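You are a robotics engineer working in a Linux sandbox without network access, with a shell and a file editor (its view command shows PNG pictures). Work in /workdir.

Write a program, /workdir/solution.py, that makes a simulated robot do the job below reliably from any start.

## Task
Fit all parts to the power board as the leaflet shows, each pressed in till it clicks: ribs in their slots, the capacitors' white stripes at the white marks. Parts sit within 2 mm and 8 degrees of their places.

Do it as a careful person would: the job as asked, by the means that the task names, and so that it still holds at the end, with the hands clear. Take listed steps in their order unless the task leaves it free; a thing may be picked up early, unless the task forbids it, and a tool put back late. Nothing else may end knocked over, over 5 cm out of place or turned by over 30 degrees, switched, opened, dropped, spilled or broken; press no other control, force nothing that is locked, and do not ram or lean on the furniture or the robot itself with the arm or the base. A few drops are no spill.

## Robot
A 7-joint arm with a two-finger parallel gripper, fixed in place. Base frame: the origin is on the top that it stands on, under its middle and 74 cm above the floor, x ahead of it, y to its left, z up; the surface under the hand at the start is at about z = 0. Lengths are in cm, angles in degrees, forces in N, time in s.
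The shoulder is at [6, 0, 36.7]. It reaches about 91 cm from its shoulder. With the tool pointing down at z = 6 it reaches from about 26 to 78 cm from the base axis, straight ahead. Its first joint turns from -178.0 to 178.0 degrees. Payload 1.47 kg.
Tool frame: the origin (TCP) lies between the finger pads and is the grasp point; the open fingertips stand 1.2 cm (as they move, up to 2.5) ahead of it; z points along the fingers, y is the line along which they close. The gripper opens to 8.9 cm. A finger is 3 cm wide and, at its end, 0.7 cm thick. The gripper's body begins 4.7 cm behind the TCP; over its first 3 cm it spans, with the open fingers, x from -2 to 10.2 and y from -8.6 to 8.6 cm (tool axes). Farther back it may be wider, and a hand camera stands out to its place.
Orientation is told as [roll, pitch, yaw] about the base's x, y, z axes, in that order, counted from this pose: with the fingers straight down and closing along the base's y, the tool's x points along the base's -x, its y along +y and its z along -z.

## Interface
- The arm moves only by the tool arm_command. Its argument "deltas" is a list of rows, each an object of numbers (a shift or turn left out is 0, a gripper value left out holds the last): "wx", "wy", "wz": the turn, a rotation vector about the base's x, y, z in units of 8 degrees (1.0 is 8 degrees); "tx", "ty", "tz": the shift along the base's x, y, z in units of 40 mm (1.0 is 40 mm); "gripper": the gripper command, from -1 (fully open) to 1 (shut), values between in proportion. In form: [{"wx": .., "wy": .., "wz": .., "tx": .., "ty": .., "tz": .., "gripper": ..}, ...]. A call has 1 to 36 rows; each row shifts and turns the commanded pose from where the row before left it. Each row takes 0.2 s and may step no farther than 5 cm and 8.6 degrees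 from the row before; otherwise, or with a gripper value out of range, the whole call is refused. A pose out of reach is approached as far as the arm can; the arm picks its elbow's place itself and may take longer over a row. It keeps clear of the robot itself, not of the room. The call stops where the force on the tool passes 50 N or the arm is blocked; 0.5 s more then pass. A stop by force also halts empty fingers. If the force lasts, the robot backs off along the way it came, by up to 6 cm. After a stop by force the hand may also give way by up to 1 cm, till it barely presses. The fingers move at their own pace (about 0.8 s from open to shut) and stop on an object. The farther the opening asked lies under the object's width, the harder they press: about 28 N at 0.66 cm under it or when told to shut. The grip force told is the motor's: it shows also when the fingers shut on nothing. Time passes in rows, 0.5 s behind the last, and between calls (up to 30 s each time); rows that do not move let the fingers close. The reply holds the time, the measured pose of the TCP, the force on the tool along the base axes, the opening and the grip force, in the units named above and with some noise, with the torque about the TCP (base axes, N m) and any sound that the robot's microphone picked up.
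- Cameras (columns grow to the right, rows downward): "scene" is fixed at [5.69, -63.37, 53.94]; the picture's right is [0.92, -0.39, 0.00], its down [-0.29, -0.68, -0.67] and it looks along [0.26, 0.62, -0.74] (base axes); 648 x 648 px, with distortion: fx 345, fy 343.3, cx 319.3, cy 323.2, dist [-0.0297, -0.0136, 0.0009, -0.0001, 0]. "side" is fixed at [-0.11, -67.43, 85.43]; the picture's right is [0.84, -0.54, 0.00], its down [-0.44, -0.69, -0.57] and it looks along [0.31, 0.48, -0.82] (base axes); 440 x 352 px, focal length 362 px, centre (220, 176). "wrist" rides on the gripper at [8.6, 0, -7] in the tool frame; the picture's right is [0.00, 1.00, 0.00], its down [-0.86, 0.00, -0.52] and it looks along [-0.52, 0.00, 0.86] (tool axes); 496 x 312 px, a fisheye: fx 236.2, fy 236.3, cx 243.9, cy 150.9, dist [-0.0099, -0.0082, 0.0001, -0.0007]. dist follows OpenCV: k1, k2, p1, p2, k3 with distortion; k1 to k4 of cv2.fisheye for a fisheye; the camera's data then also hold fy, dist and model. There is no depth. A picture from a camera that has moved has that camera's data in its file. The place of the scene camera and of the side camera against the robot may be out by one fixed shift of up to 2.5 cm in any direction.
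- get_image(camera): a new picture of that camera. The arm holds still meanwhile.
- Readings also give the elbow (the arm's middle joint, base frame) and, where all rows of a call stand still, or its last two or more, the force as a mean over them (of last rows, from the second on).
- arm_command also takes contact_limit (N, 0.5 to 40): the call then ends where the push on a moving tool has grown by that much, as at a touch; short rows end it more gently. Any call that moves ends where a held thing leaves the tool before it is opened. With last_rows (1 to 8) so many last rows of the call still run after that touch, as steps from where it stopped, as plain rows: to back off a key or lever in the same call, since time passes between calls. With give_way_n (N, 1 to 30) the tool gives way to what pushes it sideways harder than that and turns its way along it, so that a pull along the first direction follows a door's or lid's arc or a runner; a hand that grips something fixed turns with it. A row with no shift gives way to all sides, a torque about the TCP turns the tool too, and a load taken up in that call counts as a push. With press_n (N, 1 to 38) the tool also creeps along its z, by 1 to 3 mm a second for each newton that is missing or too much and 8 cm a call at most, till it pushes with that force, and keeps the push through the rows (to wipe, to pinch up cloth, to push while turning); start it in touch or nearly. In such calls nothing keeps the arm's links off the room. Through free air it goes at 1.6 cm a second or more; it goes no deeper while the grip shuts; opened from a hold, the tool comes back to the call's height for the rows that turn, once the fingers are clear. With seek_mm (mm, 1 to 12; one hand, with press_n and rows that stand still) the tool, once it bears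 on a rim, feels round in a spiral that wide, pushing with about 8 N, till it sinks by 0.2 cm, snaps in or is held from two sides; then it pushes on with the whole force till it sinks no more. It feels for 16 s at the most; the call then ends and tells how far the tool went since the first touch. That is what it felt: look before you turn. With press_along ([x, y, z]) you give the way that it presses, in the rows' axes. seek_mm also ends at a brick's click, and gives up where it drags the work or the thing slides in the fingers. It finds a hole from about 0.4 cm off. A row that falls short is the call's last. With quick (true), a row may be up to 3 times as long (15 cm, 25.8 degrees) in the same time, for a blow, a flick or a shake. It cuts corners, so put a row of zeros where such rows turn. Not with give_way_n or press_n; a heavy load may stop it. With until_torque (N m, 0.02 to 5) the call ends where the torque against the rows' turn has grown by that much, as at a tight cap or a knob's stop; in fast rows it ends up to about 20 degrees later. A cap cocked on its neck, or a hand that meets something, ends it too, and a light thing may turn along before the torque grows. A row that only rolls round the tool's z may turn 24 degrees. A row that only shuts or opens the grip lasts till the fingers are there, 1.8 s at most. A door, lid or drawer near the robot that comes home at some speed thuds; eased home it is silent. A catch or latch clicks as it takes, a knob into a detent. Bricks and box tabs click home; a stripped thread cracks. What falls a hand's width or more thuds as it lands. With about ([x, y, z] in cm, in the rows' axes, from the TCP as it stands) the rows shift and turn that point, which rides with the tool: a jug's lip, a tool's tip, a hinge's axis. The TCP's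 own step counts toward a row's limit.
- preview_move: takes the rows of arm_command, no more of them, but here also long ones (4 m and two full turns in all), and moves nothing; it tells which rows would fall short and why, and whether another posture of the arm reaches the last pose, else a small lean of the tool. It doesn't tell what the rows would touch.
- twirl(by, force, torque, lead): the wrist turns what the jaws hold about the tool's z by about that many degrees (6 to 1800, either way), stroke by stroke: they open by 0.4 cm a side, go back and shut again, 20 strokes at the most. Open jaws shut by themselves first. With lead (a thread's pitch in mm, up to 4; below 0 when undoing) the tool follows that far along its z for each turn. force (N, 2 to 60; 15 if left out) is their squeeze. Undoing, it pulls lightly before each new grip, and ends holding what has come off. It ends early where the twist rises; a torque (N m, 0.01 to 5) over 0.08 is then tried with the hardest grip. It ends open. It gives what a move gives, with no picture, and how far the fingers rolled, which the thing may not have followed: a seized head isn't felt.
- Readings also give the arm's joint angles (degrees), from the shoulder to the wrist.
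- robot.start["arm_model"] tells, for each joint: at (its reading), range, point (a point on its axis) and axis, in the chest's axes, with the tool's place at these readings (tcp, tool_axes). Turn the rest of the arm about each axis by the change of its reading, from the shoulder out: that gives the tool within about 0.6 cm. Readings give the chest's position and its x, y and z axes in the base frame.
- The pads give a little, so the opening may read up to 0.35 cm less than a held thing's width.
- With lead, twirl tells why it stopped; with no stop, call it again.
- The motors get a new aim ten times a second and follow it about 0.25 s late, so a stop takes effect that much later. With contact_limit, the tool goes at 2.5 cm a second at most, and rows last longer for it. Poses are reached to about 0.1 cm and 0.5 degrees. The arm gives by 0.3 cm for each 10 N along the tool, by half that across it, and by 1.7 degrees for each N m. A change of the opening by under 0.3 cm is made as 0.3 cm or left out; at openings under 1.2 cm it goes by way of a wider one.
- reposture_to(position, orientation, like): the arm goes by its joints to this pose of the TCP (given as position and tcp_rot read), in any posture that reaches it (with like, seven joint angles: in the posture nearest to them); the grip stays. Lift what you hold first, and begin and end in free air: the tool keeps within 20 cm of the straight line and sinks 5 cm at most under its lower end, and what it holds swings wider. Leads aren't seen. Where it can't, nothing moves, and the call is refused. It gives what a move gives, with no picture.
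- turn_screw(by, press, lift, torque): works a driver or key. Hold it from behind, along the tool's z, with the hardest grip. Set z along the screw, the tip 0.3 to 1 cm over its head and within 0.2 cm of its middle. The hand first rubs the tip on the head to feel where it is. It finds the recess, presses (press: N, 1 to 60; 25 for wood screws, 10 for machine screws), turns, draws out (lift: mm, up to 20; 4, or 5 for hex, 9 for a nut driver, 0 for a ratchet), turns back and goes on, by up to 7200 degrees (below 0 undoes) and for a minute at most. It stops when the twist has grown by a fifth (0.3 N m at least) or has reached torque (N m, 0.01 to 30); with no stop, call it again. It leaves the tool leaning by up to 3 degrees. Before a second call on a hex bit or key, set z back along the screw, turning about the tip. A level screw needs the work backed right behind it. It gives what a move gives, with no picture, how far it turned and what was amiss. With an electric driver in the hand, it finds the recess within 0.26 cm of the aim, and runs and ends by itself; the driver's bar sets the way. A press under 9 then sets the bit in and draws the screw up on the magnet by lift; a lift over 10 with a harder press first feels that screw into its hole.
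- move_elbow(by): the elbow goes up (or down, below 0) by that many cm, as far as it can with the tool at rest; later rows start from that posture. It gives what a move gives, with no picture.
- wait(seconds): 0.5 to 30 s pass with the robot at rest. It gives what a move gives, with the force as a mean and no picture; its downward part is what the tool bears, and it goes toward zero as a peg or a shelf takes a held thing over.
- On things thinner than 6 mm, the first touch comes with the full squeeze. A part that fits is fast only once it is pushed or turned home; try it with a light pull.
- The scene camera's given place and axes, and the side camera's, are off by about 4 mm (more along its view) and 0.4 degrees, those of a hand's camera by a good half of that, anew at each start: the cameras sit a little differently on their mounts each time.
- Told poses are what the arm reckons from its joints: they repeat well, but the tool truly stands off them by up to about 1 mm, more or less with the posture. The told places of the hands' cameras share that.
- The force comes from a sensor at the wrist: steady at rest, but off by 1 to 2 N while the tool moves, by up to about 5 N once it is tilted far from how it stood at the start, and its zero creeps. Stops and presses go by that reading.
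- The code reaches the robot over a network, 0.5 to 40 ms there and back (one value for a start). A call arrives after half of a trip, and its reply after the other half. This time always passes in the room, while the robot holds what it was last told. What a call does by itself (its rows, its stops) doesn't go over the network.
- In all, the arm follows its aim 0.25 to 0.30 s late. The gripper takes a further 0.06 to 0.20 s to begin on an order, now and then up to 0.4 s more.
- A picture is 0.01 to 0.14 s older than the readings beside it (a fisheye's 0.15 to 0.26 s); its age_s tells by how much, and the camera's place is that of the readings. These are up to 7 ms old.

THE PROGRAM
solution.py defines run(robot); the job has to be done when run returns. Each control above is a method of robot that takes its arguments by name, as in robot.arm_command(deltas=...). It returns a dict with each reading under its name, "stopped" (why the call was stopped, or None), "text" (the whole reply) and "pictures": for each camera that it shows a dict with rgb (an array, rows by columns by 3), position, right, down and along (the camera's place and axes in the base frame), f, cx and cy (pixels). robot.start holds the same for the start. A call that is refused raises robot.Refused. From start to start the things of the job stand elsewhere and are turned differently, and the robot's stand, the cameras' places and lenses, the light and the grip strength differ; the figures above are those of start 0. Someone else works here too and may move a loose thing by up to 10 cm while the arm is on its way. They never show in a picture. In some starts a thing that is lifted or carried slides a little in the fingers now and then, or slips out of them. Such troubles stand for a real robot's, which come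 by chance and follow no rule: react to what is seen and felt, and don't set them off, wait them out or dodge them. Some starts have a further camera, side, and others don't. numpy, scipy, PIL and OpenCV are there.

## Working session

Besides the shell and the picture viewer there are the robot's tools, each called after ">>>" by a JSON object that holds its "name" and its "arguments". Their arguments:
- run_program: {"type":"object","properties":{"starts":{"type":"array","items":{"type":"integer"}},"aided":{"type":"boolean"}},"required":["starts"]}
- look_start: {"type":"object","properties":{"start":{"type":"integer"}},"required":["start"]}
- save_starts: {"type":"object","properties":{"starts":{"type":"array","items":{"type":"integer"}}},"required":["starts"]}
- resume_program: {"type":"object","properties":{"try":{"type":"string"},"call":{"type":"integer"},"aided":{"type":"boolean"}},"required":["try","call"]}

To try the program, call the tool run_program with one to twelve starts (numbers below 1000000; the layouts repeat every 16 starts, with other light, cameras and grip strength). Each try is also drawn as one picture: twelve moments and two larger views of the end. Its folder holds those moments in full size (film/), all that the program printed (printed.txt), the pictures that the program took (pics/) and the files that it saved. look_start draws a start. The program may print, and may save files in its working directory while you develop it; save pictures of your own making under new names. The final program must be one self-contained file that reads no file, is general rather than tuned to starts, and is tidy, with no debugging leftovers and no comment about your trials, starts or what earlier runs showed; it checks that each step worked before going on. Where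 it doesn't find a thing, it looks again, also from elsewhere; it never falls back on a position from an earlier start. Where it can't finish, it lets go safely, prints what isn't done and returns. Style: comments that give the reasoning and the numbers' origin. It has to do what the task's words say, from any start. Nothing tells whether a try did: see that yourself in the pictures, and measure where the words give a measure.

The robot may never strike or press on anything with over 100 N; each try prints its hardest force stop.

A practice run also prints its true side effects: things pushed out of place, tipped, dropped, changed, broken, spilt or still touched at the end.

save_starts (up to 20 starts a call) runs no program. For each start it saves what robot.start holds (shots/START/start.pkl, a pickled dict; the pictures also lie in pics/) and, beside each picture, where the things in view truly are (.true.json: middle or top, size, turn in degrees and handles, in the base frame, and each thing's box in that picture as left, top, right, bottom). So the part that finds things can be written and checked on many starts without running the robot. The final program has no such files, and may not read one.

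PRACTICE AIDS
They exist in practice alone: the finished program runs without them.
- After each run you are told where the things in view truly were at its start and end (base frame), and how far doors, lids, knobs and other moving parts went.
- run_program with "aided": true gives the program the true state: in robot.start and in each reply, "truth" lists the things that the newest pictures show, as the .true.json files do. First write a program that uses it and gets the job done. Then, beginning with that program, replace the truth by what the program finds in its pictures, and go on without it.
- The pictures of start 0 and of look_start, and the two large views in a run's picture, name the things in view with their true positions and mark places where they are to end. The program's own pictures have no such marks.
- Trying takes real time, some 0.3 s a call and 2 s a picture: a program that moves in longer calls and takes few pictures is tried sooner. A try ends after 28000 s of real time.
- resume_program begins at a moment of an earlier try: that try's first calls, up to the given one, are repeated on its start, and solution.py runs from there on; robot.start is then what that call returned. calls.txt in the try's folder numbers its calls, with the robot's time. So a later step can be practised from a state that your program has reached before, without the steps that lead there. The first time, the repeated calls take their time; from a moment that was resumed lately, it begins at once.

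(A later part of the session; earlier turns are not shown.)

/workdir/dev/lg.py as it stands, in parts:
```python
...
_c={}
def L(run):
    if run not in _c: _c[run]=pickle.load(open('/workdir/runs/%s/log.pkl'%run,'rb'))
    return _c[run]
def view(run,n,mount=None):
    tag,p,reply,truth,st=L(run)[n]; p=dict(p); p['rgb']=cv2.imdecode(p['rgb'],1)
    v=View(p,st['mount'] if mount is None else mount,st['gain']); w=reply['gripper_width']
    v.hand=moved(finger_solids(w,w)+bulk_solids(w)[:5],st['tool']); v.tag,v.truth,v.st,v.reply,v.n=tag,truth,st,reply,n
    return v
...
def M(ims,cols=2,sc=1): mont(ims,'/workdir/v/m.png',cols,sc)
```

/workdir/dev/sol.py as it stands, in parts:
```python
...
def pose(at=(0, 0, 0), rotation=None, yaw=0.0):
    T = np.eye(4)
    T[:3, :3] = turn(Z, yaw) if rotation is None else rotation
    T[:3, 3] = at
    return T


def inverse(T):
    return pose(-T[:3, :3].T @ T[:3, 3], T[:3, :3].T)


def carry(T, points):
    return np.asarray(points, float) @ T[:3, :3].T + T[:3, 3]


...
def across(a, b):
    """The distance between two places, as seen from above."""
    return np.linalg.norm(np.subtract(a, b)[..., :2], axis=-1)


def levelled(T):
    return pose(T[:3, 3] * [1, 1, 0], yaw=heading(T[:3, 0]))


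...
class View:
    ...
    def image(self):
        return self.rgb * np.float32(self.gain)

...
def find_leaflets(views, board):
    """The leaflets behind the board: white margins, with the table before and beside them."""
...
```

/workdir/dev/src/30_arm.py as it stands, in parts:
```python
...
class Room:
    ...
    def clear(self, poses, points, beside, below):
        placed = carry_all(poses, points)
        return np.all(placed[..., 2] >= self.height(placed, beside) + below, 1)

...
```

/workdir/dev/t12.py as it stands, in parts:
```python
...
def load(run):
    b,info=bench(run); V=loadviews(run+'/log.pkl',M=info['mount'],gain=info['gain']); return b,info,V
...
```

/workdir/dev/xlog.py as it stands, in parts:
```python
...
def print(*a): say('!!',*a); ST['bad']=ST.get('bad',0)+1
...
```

```bash
cd /workdir/dev; cat > t85.py <<'E'
from lg import *
import lg,sys,os
# cache survey views
out={}
for run in sorted(r for r in os.listdir('/workdir/runs') if r[:3] in('014','015','016','017')):
    l=L(run); ns=[n for n,e in enumerate(l) if e[0].endswith('survey/overlook/overlook/look_from')]
    k=max(ns)+6; st=l[k][4]; tr={tuple(t['centre']):t['yaw'] for e in l for t in e[3] if 'leaflet' in t['name']}
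    vs=[view(run,n,np.eye(4)) for n in ns]
    for v in vs: v.gain=st['gain']; v.st=v.truth=None
    out[run]=(vs,levelled(st['places']['board']),tr); lg._c.clear()
pickle.dump(out,open('surveys.pkl','wb'))
E
python3 t85.py; cat > t86.py <<'E'
from lg import *
S=pickle.load(open('surveys.pkl','rb'))
for run,(vs,board,tr) in S.items():
    f=find_leaflets(vs,board); o=[]
    for T,s in f:
        c=carry(T,(0,9.5,13.3)); e=[carry(inverse(pose(t,yaw=y)),c)[:2] for t,y in tr.items() if across(t,c)<25]
        o.append('%s s %.2f err %s'%(carry(inverse(board),T[:3,3])[:2].round(),s,e[0].round(1) if e else '-'))
    print(run[1:],' | '.join(o))
ims=[]
for v in S['017_start22'][0]:
    r,g,b=np.moveaxis(v.image,-1,0); w=np.clip((r-155)/25,0,1)*(r>.92*b)*(r<1.3*b); im=v.image.clip(0,255).astype(np.uint8)[...,::-1].copy(); im[...,0]=im[...,0]*(1-w); ims.append(im)
M(ims,2,1)
E
python3 t86.py
```

```text
14_start1 [ 0. 15.] s 0.79 err [ 0.2 -0. ] | [65. 12.] s 0.54 err -
14_start12 [ 7. 12.] s 0.80 err [-0.4  0.1] | [65. 13.] s 0.40 err -
14_start3 [-1. 14.] s 0.72 err [-0.8 -0.3] | [66. 12.] s 0.12 err -
14_start6 [-1. 14.] s 0.75 err [-0.1 -0.1] | [66. 11.] s 0.27 err -
15_start0 [ 0. 14.] s 0.65 err [0.2 0.2] | [66. 12.] s 0.34 err -
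15_start10 [-1. 14.] s 0.68 err [-0.6 -0.2] | [65. 12.] s 0.23 err -
15_start2 [ 8. 10.] s 0.69 err [-0.6 -0.2] | [65. 12.] s 0.36 err -
15_start3 [-1. 14.] s 0.72 err [-0.7 -0.3] | [66. 12.] s 0.10 err -
15_start4 [ 0. 15.] s 0.76 err [-0.  -0.2] | [65. 12.] s 0.23 err -
15_start5 [-10.  11.] s 0.43 err [-13.5   0.1] | [64.  6.] s 0.21 err -
15_start7 [ 0. 14.] s 0.71 err [ 0.2 -0.3] | [65. 12.] s 0.22 err -
15_start8 [ 1. 14.] s 0.77 err [-0.4 -0.6] | [65. 13.] s 0.24 err -
16_start16 [ 0. 15.] s 0.70 err [-0.1  0.2] | [66. 12.] s 0.41 err -
16_start21 [ 3. 12.] s 0.73 err [-0.3 -0.3] | [76. 17.] s 0.17 err -
16_start25 [ 1. 11.] s 0.69 err [-0.2 -0.4] | [72. 20.] s 0.16 err -
16_start27 [ 0. 14.] s 0.77 err [ 0.1 -0.5] | [64. 26.] s 0.18 err -
16_start30 [ 6. 14.] s 0.56 err [-0.4  0. ] | [65. 12.] s 0.41 err -
16_start31 [-1. 13.] s 0.80 err [-0.2 -0.2] | [65. 11.] s 0.29 err [ 0.1 -0.7]
17_start17 [-0. 15.] s 0.74 err [-0.1 -0. ] | [65. 12.] s 0.54 err -
17_start19 [-1. 14.] s 0.72 err [-0.7 -0.3] | [64. 26.] s 0.07 err -
17_start22 [-1. 14.] s 0.73 err [0.1 0.1] | [65. 13.] s 0.24 err -
17_start25 [ 2. 11.] s 0.68 err [ 0.5 -0.5] | [72. 20.] s 0.16 err -
17_start26 [-1. 14.] s 0.72 err [-0.7 -0.1] | [65. 12.] s 0.47 err -
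17_start28 [ 7. 11.] s 0.76 err [-0.2 -0.2] | [65. 12.] s 0.42 err -
17_start29 [ 0. 14.] s 0.70 err [ 0.2 -0.2] | [65. 12.] s 0.44 err -
17_start31 [-1. 13.] s 0.80 err [-0.2 -0.2] | [65. 12.] s 0.29 err -
```

View /workdir/v/m.png

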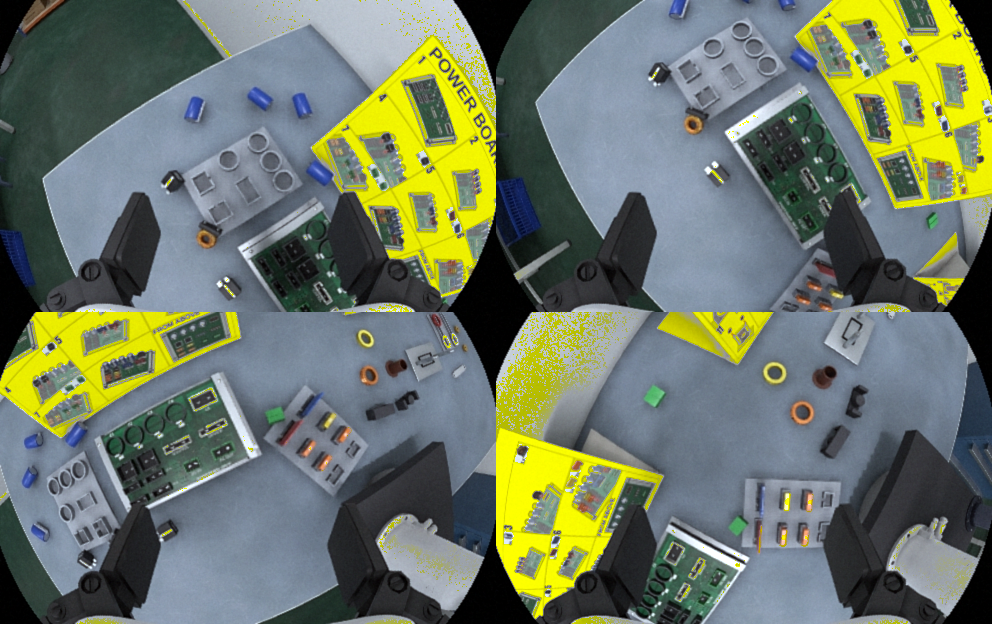

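```bash
cd /workdir; wc -l dev/src/*.py
```

```text
    97 dev/src/00_head.py
   232 dev/src/10_models.py
   336 dev/src/20_vision.py
   347 dev/src/30_arm.py
    92 dev/src/35_eye.py
   146 dev/src/40_find.py
   171 dev/src/45_parts.py
   272 dev/src/50_bench.py
   213 dev/src/55_plan.py
   228 dev/src/60_hand.py
   201 dev/src/70_job.py
  2335 total
```

```bash
cd /workdir/dev; cat src/40_find.py; cat t86.py
```

```text
# ------------------------------------------------------------------ finding fixtures

PLAN_CELL, PLAN_SPAN = 0.5, Room.SPAN
PLAN = np.stack(np.meshgrid(*[np.arange(-PLAN_SPAN, PLAN_SPAN, PLAN_CELL)] * 2, [0.0], indexing="ij"), -1)[:, :, 0]


def plan_cell(place):
    return tuple(np.clip((place[:2] + PLAN_SPAN) / PLAN_CELL, 0, len(PLAN) - 1).astype(int))


def plan_view(views, height):
    """The plane at a height as the views show it from above, and where any shows it."""
    points = PLAN + height * Z
    total, weights = 0, 1e-30
    for view in views:
        uv = view.project(points).astype(np.float32)
        seen = view.sample(view.open_sight(), points, False)
        away = view.T[:3, 3] - points
        weight = seen * (unit(away)[..., 2] * view.focal[0] / np.linalg.norm(away, axis=-1)) ** 8
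        total = total + weight[..., None] * cv2.remap(blur(view.image, 0.8), uv, None, cv2.INTER_LINEAR)
        weights = weights + weight
    seen = weights > 1e-6
    plan = (total / weights[..., None]).astype(np.float32)
    plan[~seen] = plan[seen].mean(0)
    return plan, seen


def table_gain(views, board):
    """The factors that bring the table's colour, the commonest round the board, to TABLE."""
    plan, seen = plan_view(views, 0)
    x, y, _ = np.moveaxis(carry(inverse(board), PLAN), -1, 0)
    colours = plan[seen & (np.abs(x) < 40) & (y > -25) & (y < 10) & ((np.abs(x) > 15) | (y < -10))]
    colour = np.median(colours, 0)
    for within in (0.2, 0.1, 0.06):
        ratio = np.log((colours + 1) / colour)
        alike = (np.ptp(ratio, axis=1) < within) & (np.abs(ratio.mean(1)) < 0.4)     # in light or shade
        colour = np.median(colours[alike], 0) if alike.any() else colour
    return views[0].gain * TABLE / colour


def top_view(model, radius):
    """A model's colours from above, on the table, and where it or a rim round it lies."""
    n = int(radius / PLAN_CELL)
    x, y = np.mgrid[-3 * n - 1:3 * n + 2, -3 * n - 1:3 * n + 2] * PLAN_CELL / 3
    drop, colours = np.full(x.shape, np.inf), np.tile(np.float32(TABLE), x.shape + (1,))
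    for solid in model.solids:
        t, _ = solid.hit((x, y, 100.0), np.float32(-Z).reshape(3, 1, 1))
        colours[t < drop], drop = solid.colour, np.minimum(t, drop)
    return cv2.resize(colours, (2 * n + 1,) * 2, interpolation=cv2.INTER_AREA), grow(np.isfinite(drop)[1::3, 1::3], 3)


def best_places(model, plan, allowed, count):
    """The poses at which the model's top view is most like the plan view, with their likeness."""
    colours, region = top_view(model, 19)
    n, (i, j) = len(region) // 2, np.nonzero(allowed)
    window = np.s_[max(i.min() - n, 0):i.max() + n, max(j.min() - n, 0):j.max() + n]
    pattern, image = shade_and_hue(colours), shade_and_hue(plan[window])
    image = np.clip(image, pattern.min((0, 1)), pattern.max((0, 1)))    # or bright parts would rule
    pattern, found = (pattern - pattern[region].mean(0)) * region[..., None], []
    for yaw in range(0, 360, 4):
        spin = cv2.getRotationMatrix2D((n, n), yaw, 1)
        turned, mask = (cv2.warpAffine(np.float32(a), spin, region.shape) for a in (pattern, region))
        cross = sum(cv2.filter2D(image[..., c], -1, turned[..., c]) for c in range(3))
        spread = cv2.filter2D(np.sum(image ** 2, -1), -1, mask)
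        spread -= np.sum(cv2.filter2D(image, -1, mask) ** 2, -1) / mask.sum()
        # A faint likeness counts for less: the picture should vary about as much as the pattern.
        likeness = 2 * cross / (spread + np.sum(turned ** 2)) * allowed[window]
        at = np.unravel_index(likeness.argmax(), likeness.shape)
        found.append((likeness[at], pose(PLAN[window][at], yaw=yaw)))
    places = []
    for likeness, T in sorted(found, key=lambda f: -f[0]):
        if all(apart(T, other)[0] > 6 or apart(T, other)[1] > 40 for _, other in places):
            places.append((likeness, T))
    return places[:count]


def shade_and_hue(image):
    """Fine detail of brightness, and colour: what glare and shade change least."""
    r, g, b = np.moveaxis(np.log(image + 20), -1, 0)
    return np.dstack([g - 0.8 * blur(g, 4), 2 * (g - r), 2 * (b - g)])


FLAT = belief([100, 100, 0.02, 0.05, 0.05, 1000])       # what stands on the table


def fit_fixture(fixture, views, T, others=(), rounds=8):
    """Align a fixture; gives its fit and how well the details agree (a correlation)."""
    matches = [Match(view, fixture, T, others, step=1 + (apart(view.T, T)[0] < 28), slack=1) for view in views]
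    fit = align(matches, T, np.linspace(1, 0, rounds), (T, FLAT), edges_only=True)
    details = [m.details(fit.T, 2.3 if fixture is BOARD else 0.6) for m in matches]
    a, b = np.hstack([[model[inner].ravel(), picture[inner].ravel()] for model, picture, inner in details])
    return fit, a @ b / np.sqrt((a @ a + 1) * (b @ b + 1))


def find_fixture(fixture, views, allowed, others=()):
    """Where the views show a fixture best: its pose, likeness and agreement."""
    plan, seen = plan_view(views, fixture.sockets[0].floor[2, 3] + 0.4)
    found = [(None, 0, 0)]
    for likeness, T in best_places(fixture, plan, allowed & seen, 3) if np.any(allowed & seen) else ():
        nearest = sorted((v for v in views if v.inside(v.project(T[:3, 3]))), key=lambda v: apart(v.T, T)[0])
        for way in (T, T @ pose(yaw=180)):
            fit, agreement = fit_fixture(fixture, nearest[:2] or views, way, others)
            found.append((levelled(fit.T), likeness, agreement))
    return max(found, key=lambda f: f[1] + f[2])


# A leaflet is an A3 card that leans back by 27 degrees on a fold. Its origin is the middle
# of its lower edge, with y to the back.
LEAFLET_FACE = pose(rotation=turn(X, 63.2))
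LEAFLET = [box(21, (0, 29.7), (-0.3, 0), WHITE).placed(LEAFLET_FACE), box(21, (13, 19.3), (0, 26.5), WHITE)]


def find_leaflets(views, board):
    """The leaflets behind the board: white margins, with the table before and beside them."""
    along, up = np.linspace(-20, 20, 11), (1.5, 4, 6.5)
    inner = [(x, 0.9, 0) for x in along] + [(x, y, 0) for x in (-20.2, 20.2) for y in up]
    outer = [(x, -0.9, 0) for x in along] + [(x, y, 0) for x in (-21.9, 21.9) for y in up]
    points = carry(LEAFLET_FACE, inner + outer)
    whites = []
    for view in views:
        r, g, b = np.moveaxis(view.image, -1, 0)
        white = blur(np.clip((r - 155) / 25, 0, 1) * (r > 0.92 * b) * (r < 1.3 * b), 1.0)
        whites.append(np.where(view.open_sight(), white, np.nan))

    def scores(places):
        poses = np.tile(board, (len(places), 1, 1))
        poses[:, :3, 3] = carry(board, places * [1, 1, 0])
        poses[:, :3, :3] = board[:3, :3] @ turns(Z, places[:, 2])
        placed, total, count = carry_all(poses, points), 0, 0.5
        for view, white in zip(views, whites):
            contrast = np.subtract(*np.split(view.sample(white, placed), 2, axis=1))
            total, count = total + np.nan_to_num(contrast), count + np.isfinite(contrast)
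        return poses, np.mean(total / count, 1)

    def grid(*ranges):
        return np.stack(np.meshgrid(*ranges), -1).reshape(-1, 3)

    places = grid(np.arange(-14, 85, 2.0), np.arange(6, 28, 1.0), np.arange(-24, 25, 4.0))
    rough, found = scores(places)[1], []
    for _ in range(2):
        poses, fine = scores(places[rough.argmax()] + grid(*np.outer((4, 1.2, 4), np.linspace(-1, 1, 11))))
        found.append((poses[fine.argmax()], fine.max()))
        rough[np.abs(places[:, 0] - places[rough.argmax(), 0]) < 42] = -1
    return found
from lg import *
S=pickle.load(open('surveys.pkl','rb'))
for run,(vs,board,tr) in S.items():
    f=find_leaflets(vs,board); o=[]
    for T,s in f:
        c=carry(T,(0,9.5,13.3)); e=[carry(inverse(pose(t,yaw=y)),c)[:2] for t,y in tr.items() if across(t,c)<25]
        o.append('%s s %.2f err %s'%(carry(inverse(board),T[:3,3])[:2].round(),s,e[0].round(1) if e else '-'))
    print(run[1:],' | '.join(o))
ims=[]
for v in S['017_start22'][0]:
    r,g,b=np.moveaxis(v.image,-1,0); w=np.clip((r-155)/25,0,1)*(r>.92*b)*(r<1.3*b); im=v.image.clip(0,255).astype(np.uint8)[...,::-1].copy(); im[...,0]=im[...,0]*(1-w); ims.append(im)
M(ims,2,1)
```

```bash
cd /workdir/dev; cat src/00_head.py src/30_arm.py
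```

```text
"""Fit the fifteen parts to the power board, in the leaflet's order.

Everything is found by laying solid models over the hand camera's pictures. A part that
lies on its side is taken with a leaning hand, stood up, and taken anew from above; then
it is set into its socket by sight and touch and pressed till it clicks.
Lengths are in cm, angles in degrees, forces in N. A pose is a 4 x 4 matrix.
"""
import functools
import itertools

import cv2
import numpy as np
from scipy import ndimage
from scipy.spatial.transform import Rotation

X, Y, Z = np.eye(3)
DOWN = np.diag([-1.0, 1.0, -1.0])       # the tool's axes at roll = pitch = yaw = 0


class Trouble(Exception):
    """A step didn't work out; the caller looks again and tries another way."""


class Moved(Trouble):
    """A thing isn't where it was last seen."""


# ---------------------------------------------------------------------------- poses

def turn(axis, degrees):
    """The rotation matrix about a unit axis."""
    return cv2.Rodrigues(np.radians(degrees) * np.asarray(axis, float))[0]


def pose(at=(0, 0, 0), rotation=None, yaw=0.0):
    T = np.eye(4)
    T[:3, :3] = turn(Z, yaw) if rotation is None else rotation
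    T[:3, 3] = at
    return T


def inverse(T):
    return pose(-T[:3, :3].T @ T[:3, 3], T[:3, :3].T)


def carry(T, points):
    return np.asarray(points, float) @ T[:3, :3].T + T[:3, 3]


def shifted(T, by):
    return pose(T[:3, 3] + by, T[:3, :3])


def nudged(T, step):
    """T shifted by step[:3] and turned about its own origin by step[3:] (radians)."""
    return pose(T[:3, 3] + step[:3], cv2.Rodrigues(np.asarray(step[3:], float))[0] @ T[:3, :3])


def offset(A, B):
    """The step that nudges B to A."""
    return np.r_[A[:3, 3] - B[:3, 3], Rotation.from_matrix(A[:3, :3] @ B[:3, :3].T).as_rotvec()]


def apart(A, B):
    """Distance and angle between two poses."""
    step = offset(A, B)
    return np.linalg.norm(step[:3]), np.degrees(np.linalg.norm(step[3:]))


def unit(v):
    return v / np.maximum(np.linalg.norm(v, axis=-1, keepdims=True), 1e-9)


def heading(v):
    return np.degrees(np.arctan2(v[1], v[0]))


def between(a, b):
    """The angle between two directions."""
    return np.degrees(np.arccos(np.clip(np.sum(unit(a) * unit(b), -1), -1, 1)))


def lean(v):
    return between(v, Z)


def across(a, b):
    """The distance between two places, as seen from above."""
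    return np.linalg.norm(np.subtract(a, b)[..., :2], axis=-1)


def levelled(T):
    return pose(T[:3, 3] * [1, 1, 0], yaw=heading(T[:3, 0]))


CORNERS = np.array(list(itertools.product((-1.0, 1.0), repeat=3)))
QUARTER_TURNS = np.round(Rotation.create_group("O").as_matrix())    # the 24 of a cube


# ------------------------------------------------------------------------------ arm

WIDEST = 8.88
CAMERA = pose((8.6, 0, -7), np.array([[0, 1, 0], [-0.8568, 0, -0.5156], [-0.5156, 0, 0.8568]]).T)


def tip_reach(opening):
    """How far the fingertips stand ahead of the TCP: they swing on links (from pictures)."""
    return np.interp(opening, (0, 1.3, 2.2, 3.1, 4.4, 6.7, WIDEST), (2.43, 2.53, 2.53, 2.48, 2.37, 1.96, 1.23))


def finger_solids(inner, outer):
    """The space that the fingers sweep between two openings, in the tool frame."""
    tip = max(tip_reach(inner), tip_reach(outer))
    return [box(1.5, (s * inner / 2, s * (outer / 2 + thick)), (tip - back, tip - front), BLACK)
            for s in (-1, 1) for thick, front, back in ((0.68, 0, 1.7), (1.3, 1.7, 4.2))]


def bulk_solids(opening):
    """The four links and the body's front; then body, wrist and camera (from the scene camera)."""
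    links = [box(1.6, (s * opening / 2, s * (opening / 2 + out)), z, BLACK)
             for s in (-1, 1) for out, z in ((2.6, (-3.4, -1.5)), (4.2, (-7.5, -3.4)))]
    return [*links, box(2.5, 5.5, (-8, -4.7), WHITE), box(3.7, 5.2, (-18, -8), WHITE), box(3.7, 3.7, (-26, -18), WHITE),
            box((-5.4, -2.5), 1.7, (-12.5, -8), BLACK), box((3.7, 8), 1, (-13, -8.5), BLACK),
            box(1.6, 1.6, (-2.6, 0.3), BLACK).placed(CAMERA)]


def carry_all(poses, points):
    """Points (n x 3) under each of many poses (m x 4 x 4)."""
    return points @ np.swapaxes(poses[:, :3, :3], 1, 2) + poses[:, None, :3, 3]


@functools.lru_cache(maxsize=None)
def hand_points(inner, outer):
    return skin(finger_solids(inner, outer), 0.6), skin(bulk_solids(outer), 2.0)


class Room:
    """A map of the height of everything: of solids, and of ground that is a coarser such map.
    What is clear of it can also go straight up."""

    CELL, SPAN = 0.15, 105

    def __init__(self, solids, ground=np.zeros((1, 1))):
        size = round(2 * self.SPAN / self.CELL)
        self.maps = {0: cv2.resize(np.float32(ground), (size, size), interpolation=cv2.INTER_NEAREST)}
        for solid in solids:
            i, j = self.cells(carry(solid.T, CORNERS * solid.half))
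            window = np.s_[i.min():i.max() + 1, j.min():j.max() + 1]
            x, y = (np.mgrid[window] + 0.5) * self.CELL - self.SPAN
            drop, _ = solid.hit((x, y, 200.0), np.float32(-Z).reshape(3, 1, 1))
            np.maximum(self.maps[0][window], 200 - drop, out=self.maps[0][window])

    def cells(self, points):
        return [np.clip(((points[..., k] + self.SPAN) / self.CELL).astype(int), 0, len(self.maps[0]) - 1)
                for k in (0, 1)]

    def height(self, points, within=0.0):
        """The greatest height within that distance of each point."""
        n = int(round(within / self.CELL))
        if n not in self.maps:
            self.maps[n] = cv2.dilate(self.maps[0], np.ones((2 * n + 1, 2 * n + 1), np.uint8))
        return self.maps[n][tuple(self.cells(points))]

    def clear(self, poses, points, beside, below):
        placed = carry_all(poses, points)
        return np.all(placed[..., 2] >= self.height(placed, beside) + below, 1)

    def takes_hand(self, tools, inner, outer, margin):
        """Which tool poses keep the fingers a margin off everything, and the rest further."""
        fingers, bulk = hand_points(round(inner, 1), round(outer, 1))
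        ok = self.clear(tools, fingers, margin, max(0.17, 0.7 * margin))
        ok[ok] = self.clear(tools[ok], bulk, 0.45 + margin, 0.35 + margin)
        return ok

    def takes_arm(self, joints):
        """joints: the places of the seven joints, for many postures. A link's radius is 5.5."""
        share = np.linspace(0, 1, 6)[:, None, None, None]
        ends = joints[:, [3, 4, 6]]
        along = ends[:, :2] * share + ends[:, 1:] * (1 - share)
        return np.all(along[..., 2] >= self.height(along, 5.5) + 6.5, (0, 2))


def turns(axis, degrees):
    return Rotation.from_rotvec(np.radians(degrees)[..., None] * axis).as_matrix()


class Chain:
    """The arm's kinematics. Stretched upright, its joints turn about z, y, z, y, z, y, z."""

    def __init__(self, start):
        model, chest = start["arm_model"], pose(start["chest position"], np.array(start["chest axes"]).T)
        self.zero = np.array(model["at"])
        self.points = carry(chest, model["point"])
        self.axes = unit(np.array(model["axis"]) @ chest[:3, :3].T)
        self.tool = chest @ pose(model["tcp"], Rotation.from_matrix(np.array(model["tool_axes"]).T).as_matrix())
        tools, joints = self.forward(np.zeros((1, 7)))
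        self.upright, (self.shoulder, elbow, wrist) = tools[0], joints[0, [1, 3, 4]]
        self.upper, self.fore, self.hand = elbow - self.shoulder, wrist - elbow, tools[0, :3, 3] - wrist
        # Ten degrees inside the ranges; further where the arm would be straight or fold on itself.
        self.low, self.high = np.array(model["range"]).T + [[10], [-10]]
        self.low[3], self.high[3], self.low[4], self.high[4] = 32, 153, -140, 140

    def forward(self, postures):
        """The tool's pose and the joints' places for each posture."""
        T, joints = np.tile(np.eye(4), (len(postures), 1, 1)), []
        for point, axis, angle in zip(self.points, self.axes, (postures - self.zero).T):
            joints.append(carry_all(T, point[None])[:, 0])
            T[:, :3, :3] = T[:, :3, :3] @ turns(axis, angle)
            T[:, :3, 3] = joints[-1] - T[:, :3, :3] @ point
        return T @ self.tool, np.stack(joints, 1)

    def postures(self, tool, step=4.0):
        """All postures that reach a pose, for the last joint taken in steps.

        That joint fixes the wrist's place, whose distance fixes the elbow's bend; the
        forearm must then be square to the sixth axis, which leaves two solutions.
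        """
        q7 = np.tile(np.arange(self.low[6], self.high[6], step), 2)
        R6 = tool[:3, :3] @ self.upright[:3, :3].T @ turns(Z, -q7)
        span = tool[:3, 3] - R6 @ self.hand - self.shoulder
        a, b = np.linalg.norm(self.upper), np.linalg.norm(self.fore)
        bend = (np.sum(span ** 2, 1) - a * a - b * b) / (2 * a * b)
        q4 = np.degrees(np.arccos(np.clip(bend, -1, 1))) + heading(self.upper[::-2]) - heading(self.fore[::-2])
        local = turns(Y, -q4) @ self.upper + self.fore
        span6 = np.einsum("nji,nj->ni", R6, span)
        ratio = local[:, 2] / np.hypot(span6[:, 0], span6[:, 2])
        branch = np.repeat([1, -1], len(q7) // 2)
        q6 = np.degrees(branch * np.arccos(np.clip(ratio, -1, 1)) - np.arctan2(span6[:, 0], span6[:, 2]))
        R5 = R6 @ turns(Y, -q6)
        span5 = np.einsum("nji,nj->ni", R5, span)
        q5 = heading(local.T) - heading(span5.T)
        R3 = R5 @ turns(Z, -q5) @ turns(Y, -q4)
        q1, q3 = np.degrees(np.arctan2(R3[:, 1, 2], R3[:, 0, 2])), np.degrees(np.arctan2(R3[:, 2, 1], -R3[:, 2, 0]))
        q2, mirrored = lean(R3[:, :, 2]), np.abs(q3) > 90
        q = np.stack([q1 + 180 * mirrored, np.where(mirrored, -q2, q2), q3 + 180 * mirrored, q4, q5, q6, q7], 1)
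        q = (q + 180) % 360 - 180
        return q[(np.abs(bend) < 1) & (np.abs(ratio) < 1) & np.all((q >= self.low) & (q <= self.high), 1)]

    def best(self, tool, room, near=None, step=4.0):
        """The easiest posture for a pose and its cost, or (None, inf)."""
        q = self.postures(tool, step)
        if not len(q):
            return None, np.inf
        joints = self.forward(q)[1]
        cost = np.where(room.takes_arm(joints), np.sum((q[:, [2, 4]] / [90, 90]) ** 2, 1), np.inf)
        cost += 3 * (room.height(joints[:, 3], 11) > joints[:, 3, 2])       # the elbow needs room to move, too
        cost += np.sum(((q[:, [3, 5, 6]] - [95, 45, 0]) / [60, 100, 165]) ** 4, 1)
        # Keep the elbow from behind the base, and leave it some bend in hand to lift the tool.
        cost += np.maximum(-25 - q[:, 1], 0) / 15 + np.maximum(np.abs(q[:, 3] - 93) - 53, 0) / 7
        if near is not None:
            cost += np.abs(q - near).max(1) / 100
        return q[cost.argmin()] if np.isfinite(cost.min()) else None, cost.min()


def line(A, B, pace=4.5, swing=8.0):
    """Poses from after A to B, a row apart."""
    distance, angle = apart(B, A)
    n = max(1, int(np.ceil(max(distance / pace, angle / swing))))
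    return np.array([nudged(A, offset(B, A) * k / n) for k in range(1, n + 1)])


class Arm:
    """Moves the hand. aim: the commanded pose. load: points of what it holds (tool frame).
    clicks: how many the microphone has heard. zero: what the force sensor reads in free air."""

    def __init__(self, robot):
        self.robot, self.chain = robot, Chain(robot.start)
        self.opening, self.load, self.clicks, self.dice = WIDEST, None, 0, np.random.default_rng(0)
        self.note(robot.start)
        self.aim, self.zero = self.tool, self.force

    def note(self, reply):
        turned = Rotation.from_euler("xyz", reply["tcp_rot"], degrees=True).as_matrix()
        self.tool, self.joints = pose(reply["position"], turned @ DOWN), np.array(reply["joint angles"])
        self.width, self.grip = reply["gripper_width"], reply["grip_force"]
        self.force = np.array(reply.get("mean force", reply["contact_force"]))
        self.clicks += any(row.startswith("heard") and ("snap" in row or "click" in row)
                           for row in reply["text"].splitlines())
        self.stopped, self.short = reply["stopped"], "out of reach" in reply["text"]

    def follow(self, poses, rest=0, **options):
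        """Go through poses a row each, then rest for some rows; tells why it was stopped."""
        grip = float(np.clip(1 - 2 * self.opening / WIDEST, -1, 1))
        steps = [offset(B, A) / np.repeat([4, np.radians(8)], 3) for A, B in zip([self.aim, *poses], poses)]
        rows = [dict(zip(("tx", "ty", "tz", "wx", "wy", "wz"), map(float, step)), gripper=grip) for step in steps]
        rows += [{"gripper": grip}] * rest
        for first in range(0, len(rows), 36):
            self.note(self.robot.arm_command(deltas=rows[first:first + 36], **options))
            due = [self.aim, *poses[:first + 36]][-1]
            if self.short and not self.stopped and np.any(np.greater(apart(self.tool, due), (0.3, 1.5))):
                self.stopped = "the arm falls short"
            if self.stopped:
                break
        self.aim = self.tool if self.stopped or "press_n" in options else due
        return self.stopped

    def glide(self, target, pace=4.5, **options):
        return self.follow(line(self.aim, target, pace), **options)

    def settle(self, target):
        """Correct what is off by more than the arm's own steps allow (0.12 cm, 0.5 degrees)."""
        for _ in range(3):
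            error = offset(self.tool, target)
            off = np.abs(error) > np.repeat([0.085, np.radians(0.45)], 3)
            if not off.any():
                break
            self.aim = nudged(target, np.where(off, error, offset(self.aim, target)))
            self.must(self.glide(target, rest=1))

    def set_opening(self, opening):
        self.opening = min(opening, WIDEST)
        self.follow([], rest=1)

    def press(self, force, **options):
        """Push down gently, giving way sideways so that a part can follow its socket."""
        force = float(np.clip(self.zero[2] + force, 1, 38))
        return self.follow([], rest=6, press_n=force, press_along=[0, 0, -1], give_way_n=1, **options)

    def bear_down(self, force, lowest):
        """Push straight down till a click, or up to a force, or till the tool is as low as that.

        The arm gives by 1 cm for 13 N and creeps outward by half as much, which would tip a
        part over. So it goes in steps that allow for this, each making good the last one's
        drift and yielding by 1 cm for 30 N from the side.
        """
        start, clicks = self.tool, self.clicks
        down = -Z - 0.5 * unit((start[:3, 3] - self.chain.shoulder) * [1, 1, 0])
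        for _ in range(20):
            felt = self.force - self.zero
            if self.clicks > clicks or felt[2] > force or self.tool[2, 3] < lowest:
                break
            step = offset(start, self.tool) * [0.7, 0.7, 0, 0.7, 0.7, 0.7]
            step[:3] += felt * [0.7, 0.7, 0] / 30 + down * np.clip((force - felt[2]) / 25, 0.15, 0.4)
            if self.follow([nudged(self.aim, step)], rest=2):
                break
        self.glide(self.tool, pace=1.0, rest=1)

    @staticmethod
    def must(stopped):
        if stopped:
            raise Trouble(stopped)

    def free(self, tools, room, margin):
        widths = (self.width, self.width) if self.load is not None else sorted((self.width, self.opening))
        ok = room.takes_hand(tools, *widths, margin)
        return ok.all() and (self.load is None or room.clear(tools, self.load, margin, margin).all())

    def climb(self, tool, posture, room):
        """The way up from a pose: (clearance of hand and load, pose, posture) every 2 cm.
        Where the arm would fold or stretch too far it also leads outward or inward."""
        points = np.vstack([*hand_points(2.0, 2.0)] + ([] if self.load is None else [self.load]))
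        way = [(carry(tool, points)[:, 2].min(), tool, posture)]
        while way[-1][0] < 30:
            clearance, tool, posture = way[-1]
            easier = unit((tool[:3, 3] - self.chain.shoulder) * [1, 1, 0]) * np.sign(posture[3] - 90)
            for aside in (0, 1, 2.5, 4):
                higher = shifted(tool, 2 * Z + aside * easier)
                reached = self.nearest(higher, posture, 35)
                if reached is not None and (not aside or self.free(line(tool, higher, 1.0), room, 0.15)):
                    way.append((clearance + 2, higher, reached))
                    break
            else:
                break
        return way

    def travel(self, target, room, lifts=4):
        """Go to a pose: up, across as low as is safe (what slips out falls less far), down."""
        goal, _ = self.chain.best(target, room, self.joints, step=1.0)
        if goal is None:
            raise Trouble("out of reach")
        ways = self.climb(self.aim, self.joints, room), self.climb(target, goal, room)
        for height in (1.5, 3.5, 6.5, 9.5, 14, 20, 30):
            up, down = (way[:1 + sum(step[0] < height for step in way)] for way in ways)
            (_, start, first), (_, end, last) = up[-1], down[-1]
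            lift, sink = [step[1] for step in up[1:]], [step[1] for step in down[-2::-1]]
            straight = self.nearest(end, first, 45)
            if straight is not None and np.abs(straight - last).max() < 25:
                if self.free(line(start, end, 1.0, 2.0), room, 1.0):
                    # The arm follows late, so it waits a row at each corner.
                    return self.must(self.follow(lift + lift[-1:] + [*line(start, end), end] + sink, rest=1))
            route = self.route(first, last, room, tries=0 if height < 6 else 30 if height < 30 else 150)
            if route:
                if lift or self.load is None and abs(self.width - self.opening) > 0.3:
                    self.must(self.follow(lift, rest=1))
                if all(self.swing(posture, room) for posture in route):
                    return self.must(self.follow([*line(self.aim, end)] + sink, rest=1))
                if lifts:
                    return self.travel(target, room, lifts - 1)
                break
        if not lifts or ways[0][-1][0] >= 30:
            raise Trouble("no free way")
        # Near the ends of its joints the robot may still find a way up that climb doesn't.
        self.glide(shifted(self.tool, 4 * Z), pace=1.0, rest=1)
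        self.aim = self.tool
        return self.travel(target, room, lifts - 1)

    def nearest(self, tool, posture, within):
        """The posture that rows would lead to from a given one, if one is within so many degrees."""
        q = self.chain.postures(tool, step=1.0)
        change = np.linalg.norm(q - posture, axis=1)
        return q[change.argmin()] if len(q) and change.min() < within else None

    def sweep(self, first, last):
        return self.chain.forward(np.linspace(first, last, int(np.abs(last - first).max() / 2) + 2))

    def passes(self, first, last, room):
        tools, joints = self.sweep(first, last)
        return room.takes_arm(joints).all() and self.free(tools, room, 1.2)

    def route(self, first, last, room, tries):
        """Postures to pass on a free way. Where the tool would dip or swing wide on the direct
        one, some are tried at random beside it, the nearest first."""
        if self.passes(first, last, room):
            return [last]
        if not (self.passes(first, first, room) and self.passes(last, last, room)):
            return None
        for spread in np.linspace(5, 25, 150)[:tries]:
            shares = np.sort(self.dice.uniform(0.1, 0.9, (1 + (spread > 12), 1)), 0)
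            aside = spread * self.dice.normal(size=7) * [0.5, 1, 0.5, 1, 0.5, 1, 0.3]
            stops = [first, *np.clip(first + shares * (last - first) + aside, self.chain.low, self.chain.high), last]
            if all(self.passes(a, b, room) for a, b in zip(stops, stops[1:])):
                return stops[1:]
        return None

    def swing(self, posture, room, depth=0):
        """Go by the joints; in halves where the robot would find the tool's way too curved. The arm
        picks its elbow's place itself, so the way is checked anew; tells whether it was still free."""
        if not self.passes(self.joints, posture, room):
            return False
        tools, _ = self.sweep(self.joints, posture)
        places = tools[:, :3, 3]
        astray = np.linalg.norm(places - np.linspace(places[0], places[-1], len(places)), axis=1).max()
        if depth >= 3 or astray < 15 and places[:, 2].min() > min(places[0, 2], places[-1, 2]) - 3:
            angles = Rotation.from_matrix(tools[-1, :3, :3] @ DOWN).as_euler("xyz", degrees=True)
            try:
                self.note(self.robot.reposture_to(position=places[-1].tolist(), orientation=angles.tolist(),
                                                  like=posture.tolist()))
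                self.aim = self.tool if self.stopped else tools[-1]
                self.must(self.stopped)
                return True
            except self.robot.Refused as refusal:
                if depth >= 3:
                    raise Trouble(str(refusal)) from refusal
        return self.swing((self.joints + posture) / 2, room, depth + 1) and self.swing(posture, room, depth + 1)
```

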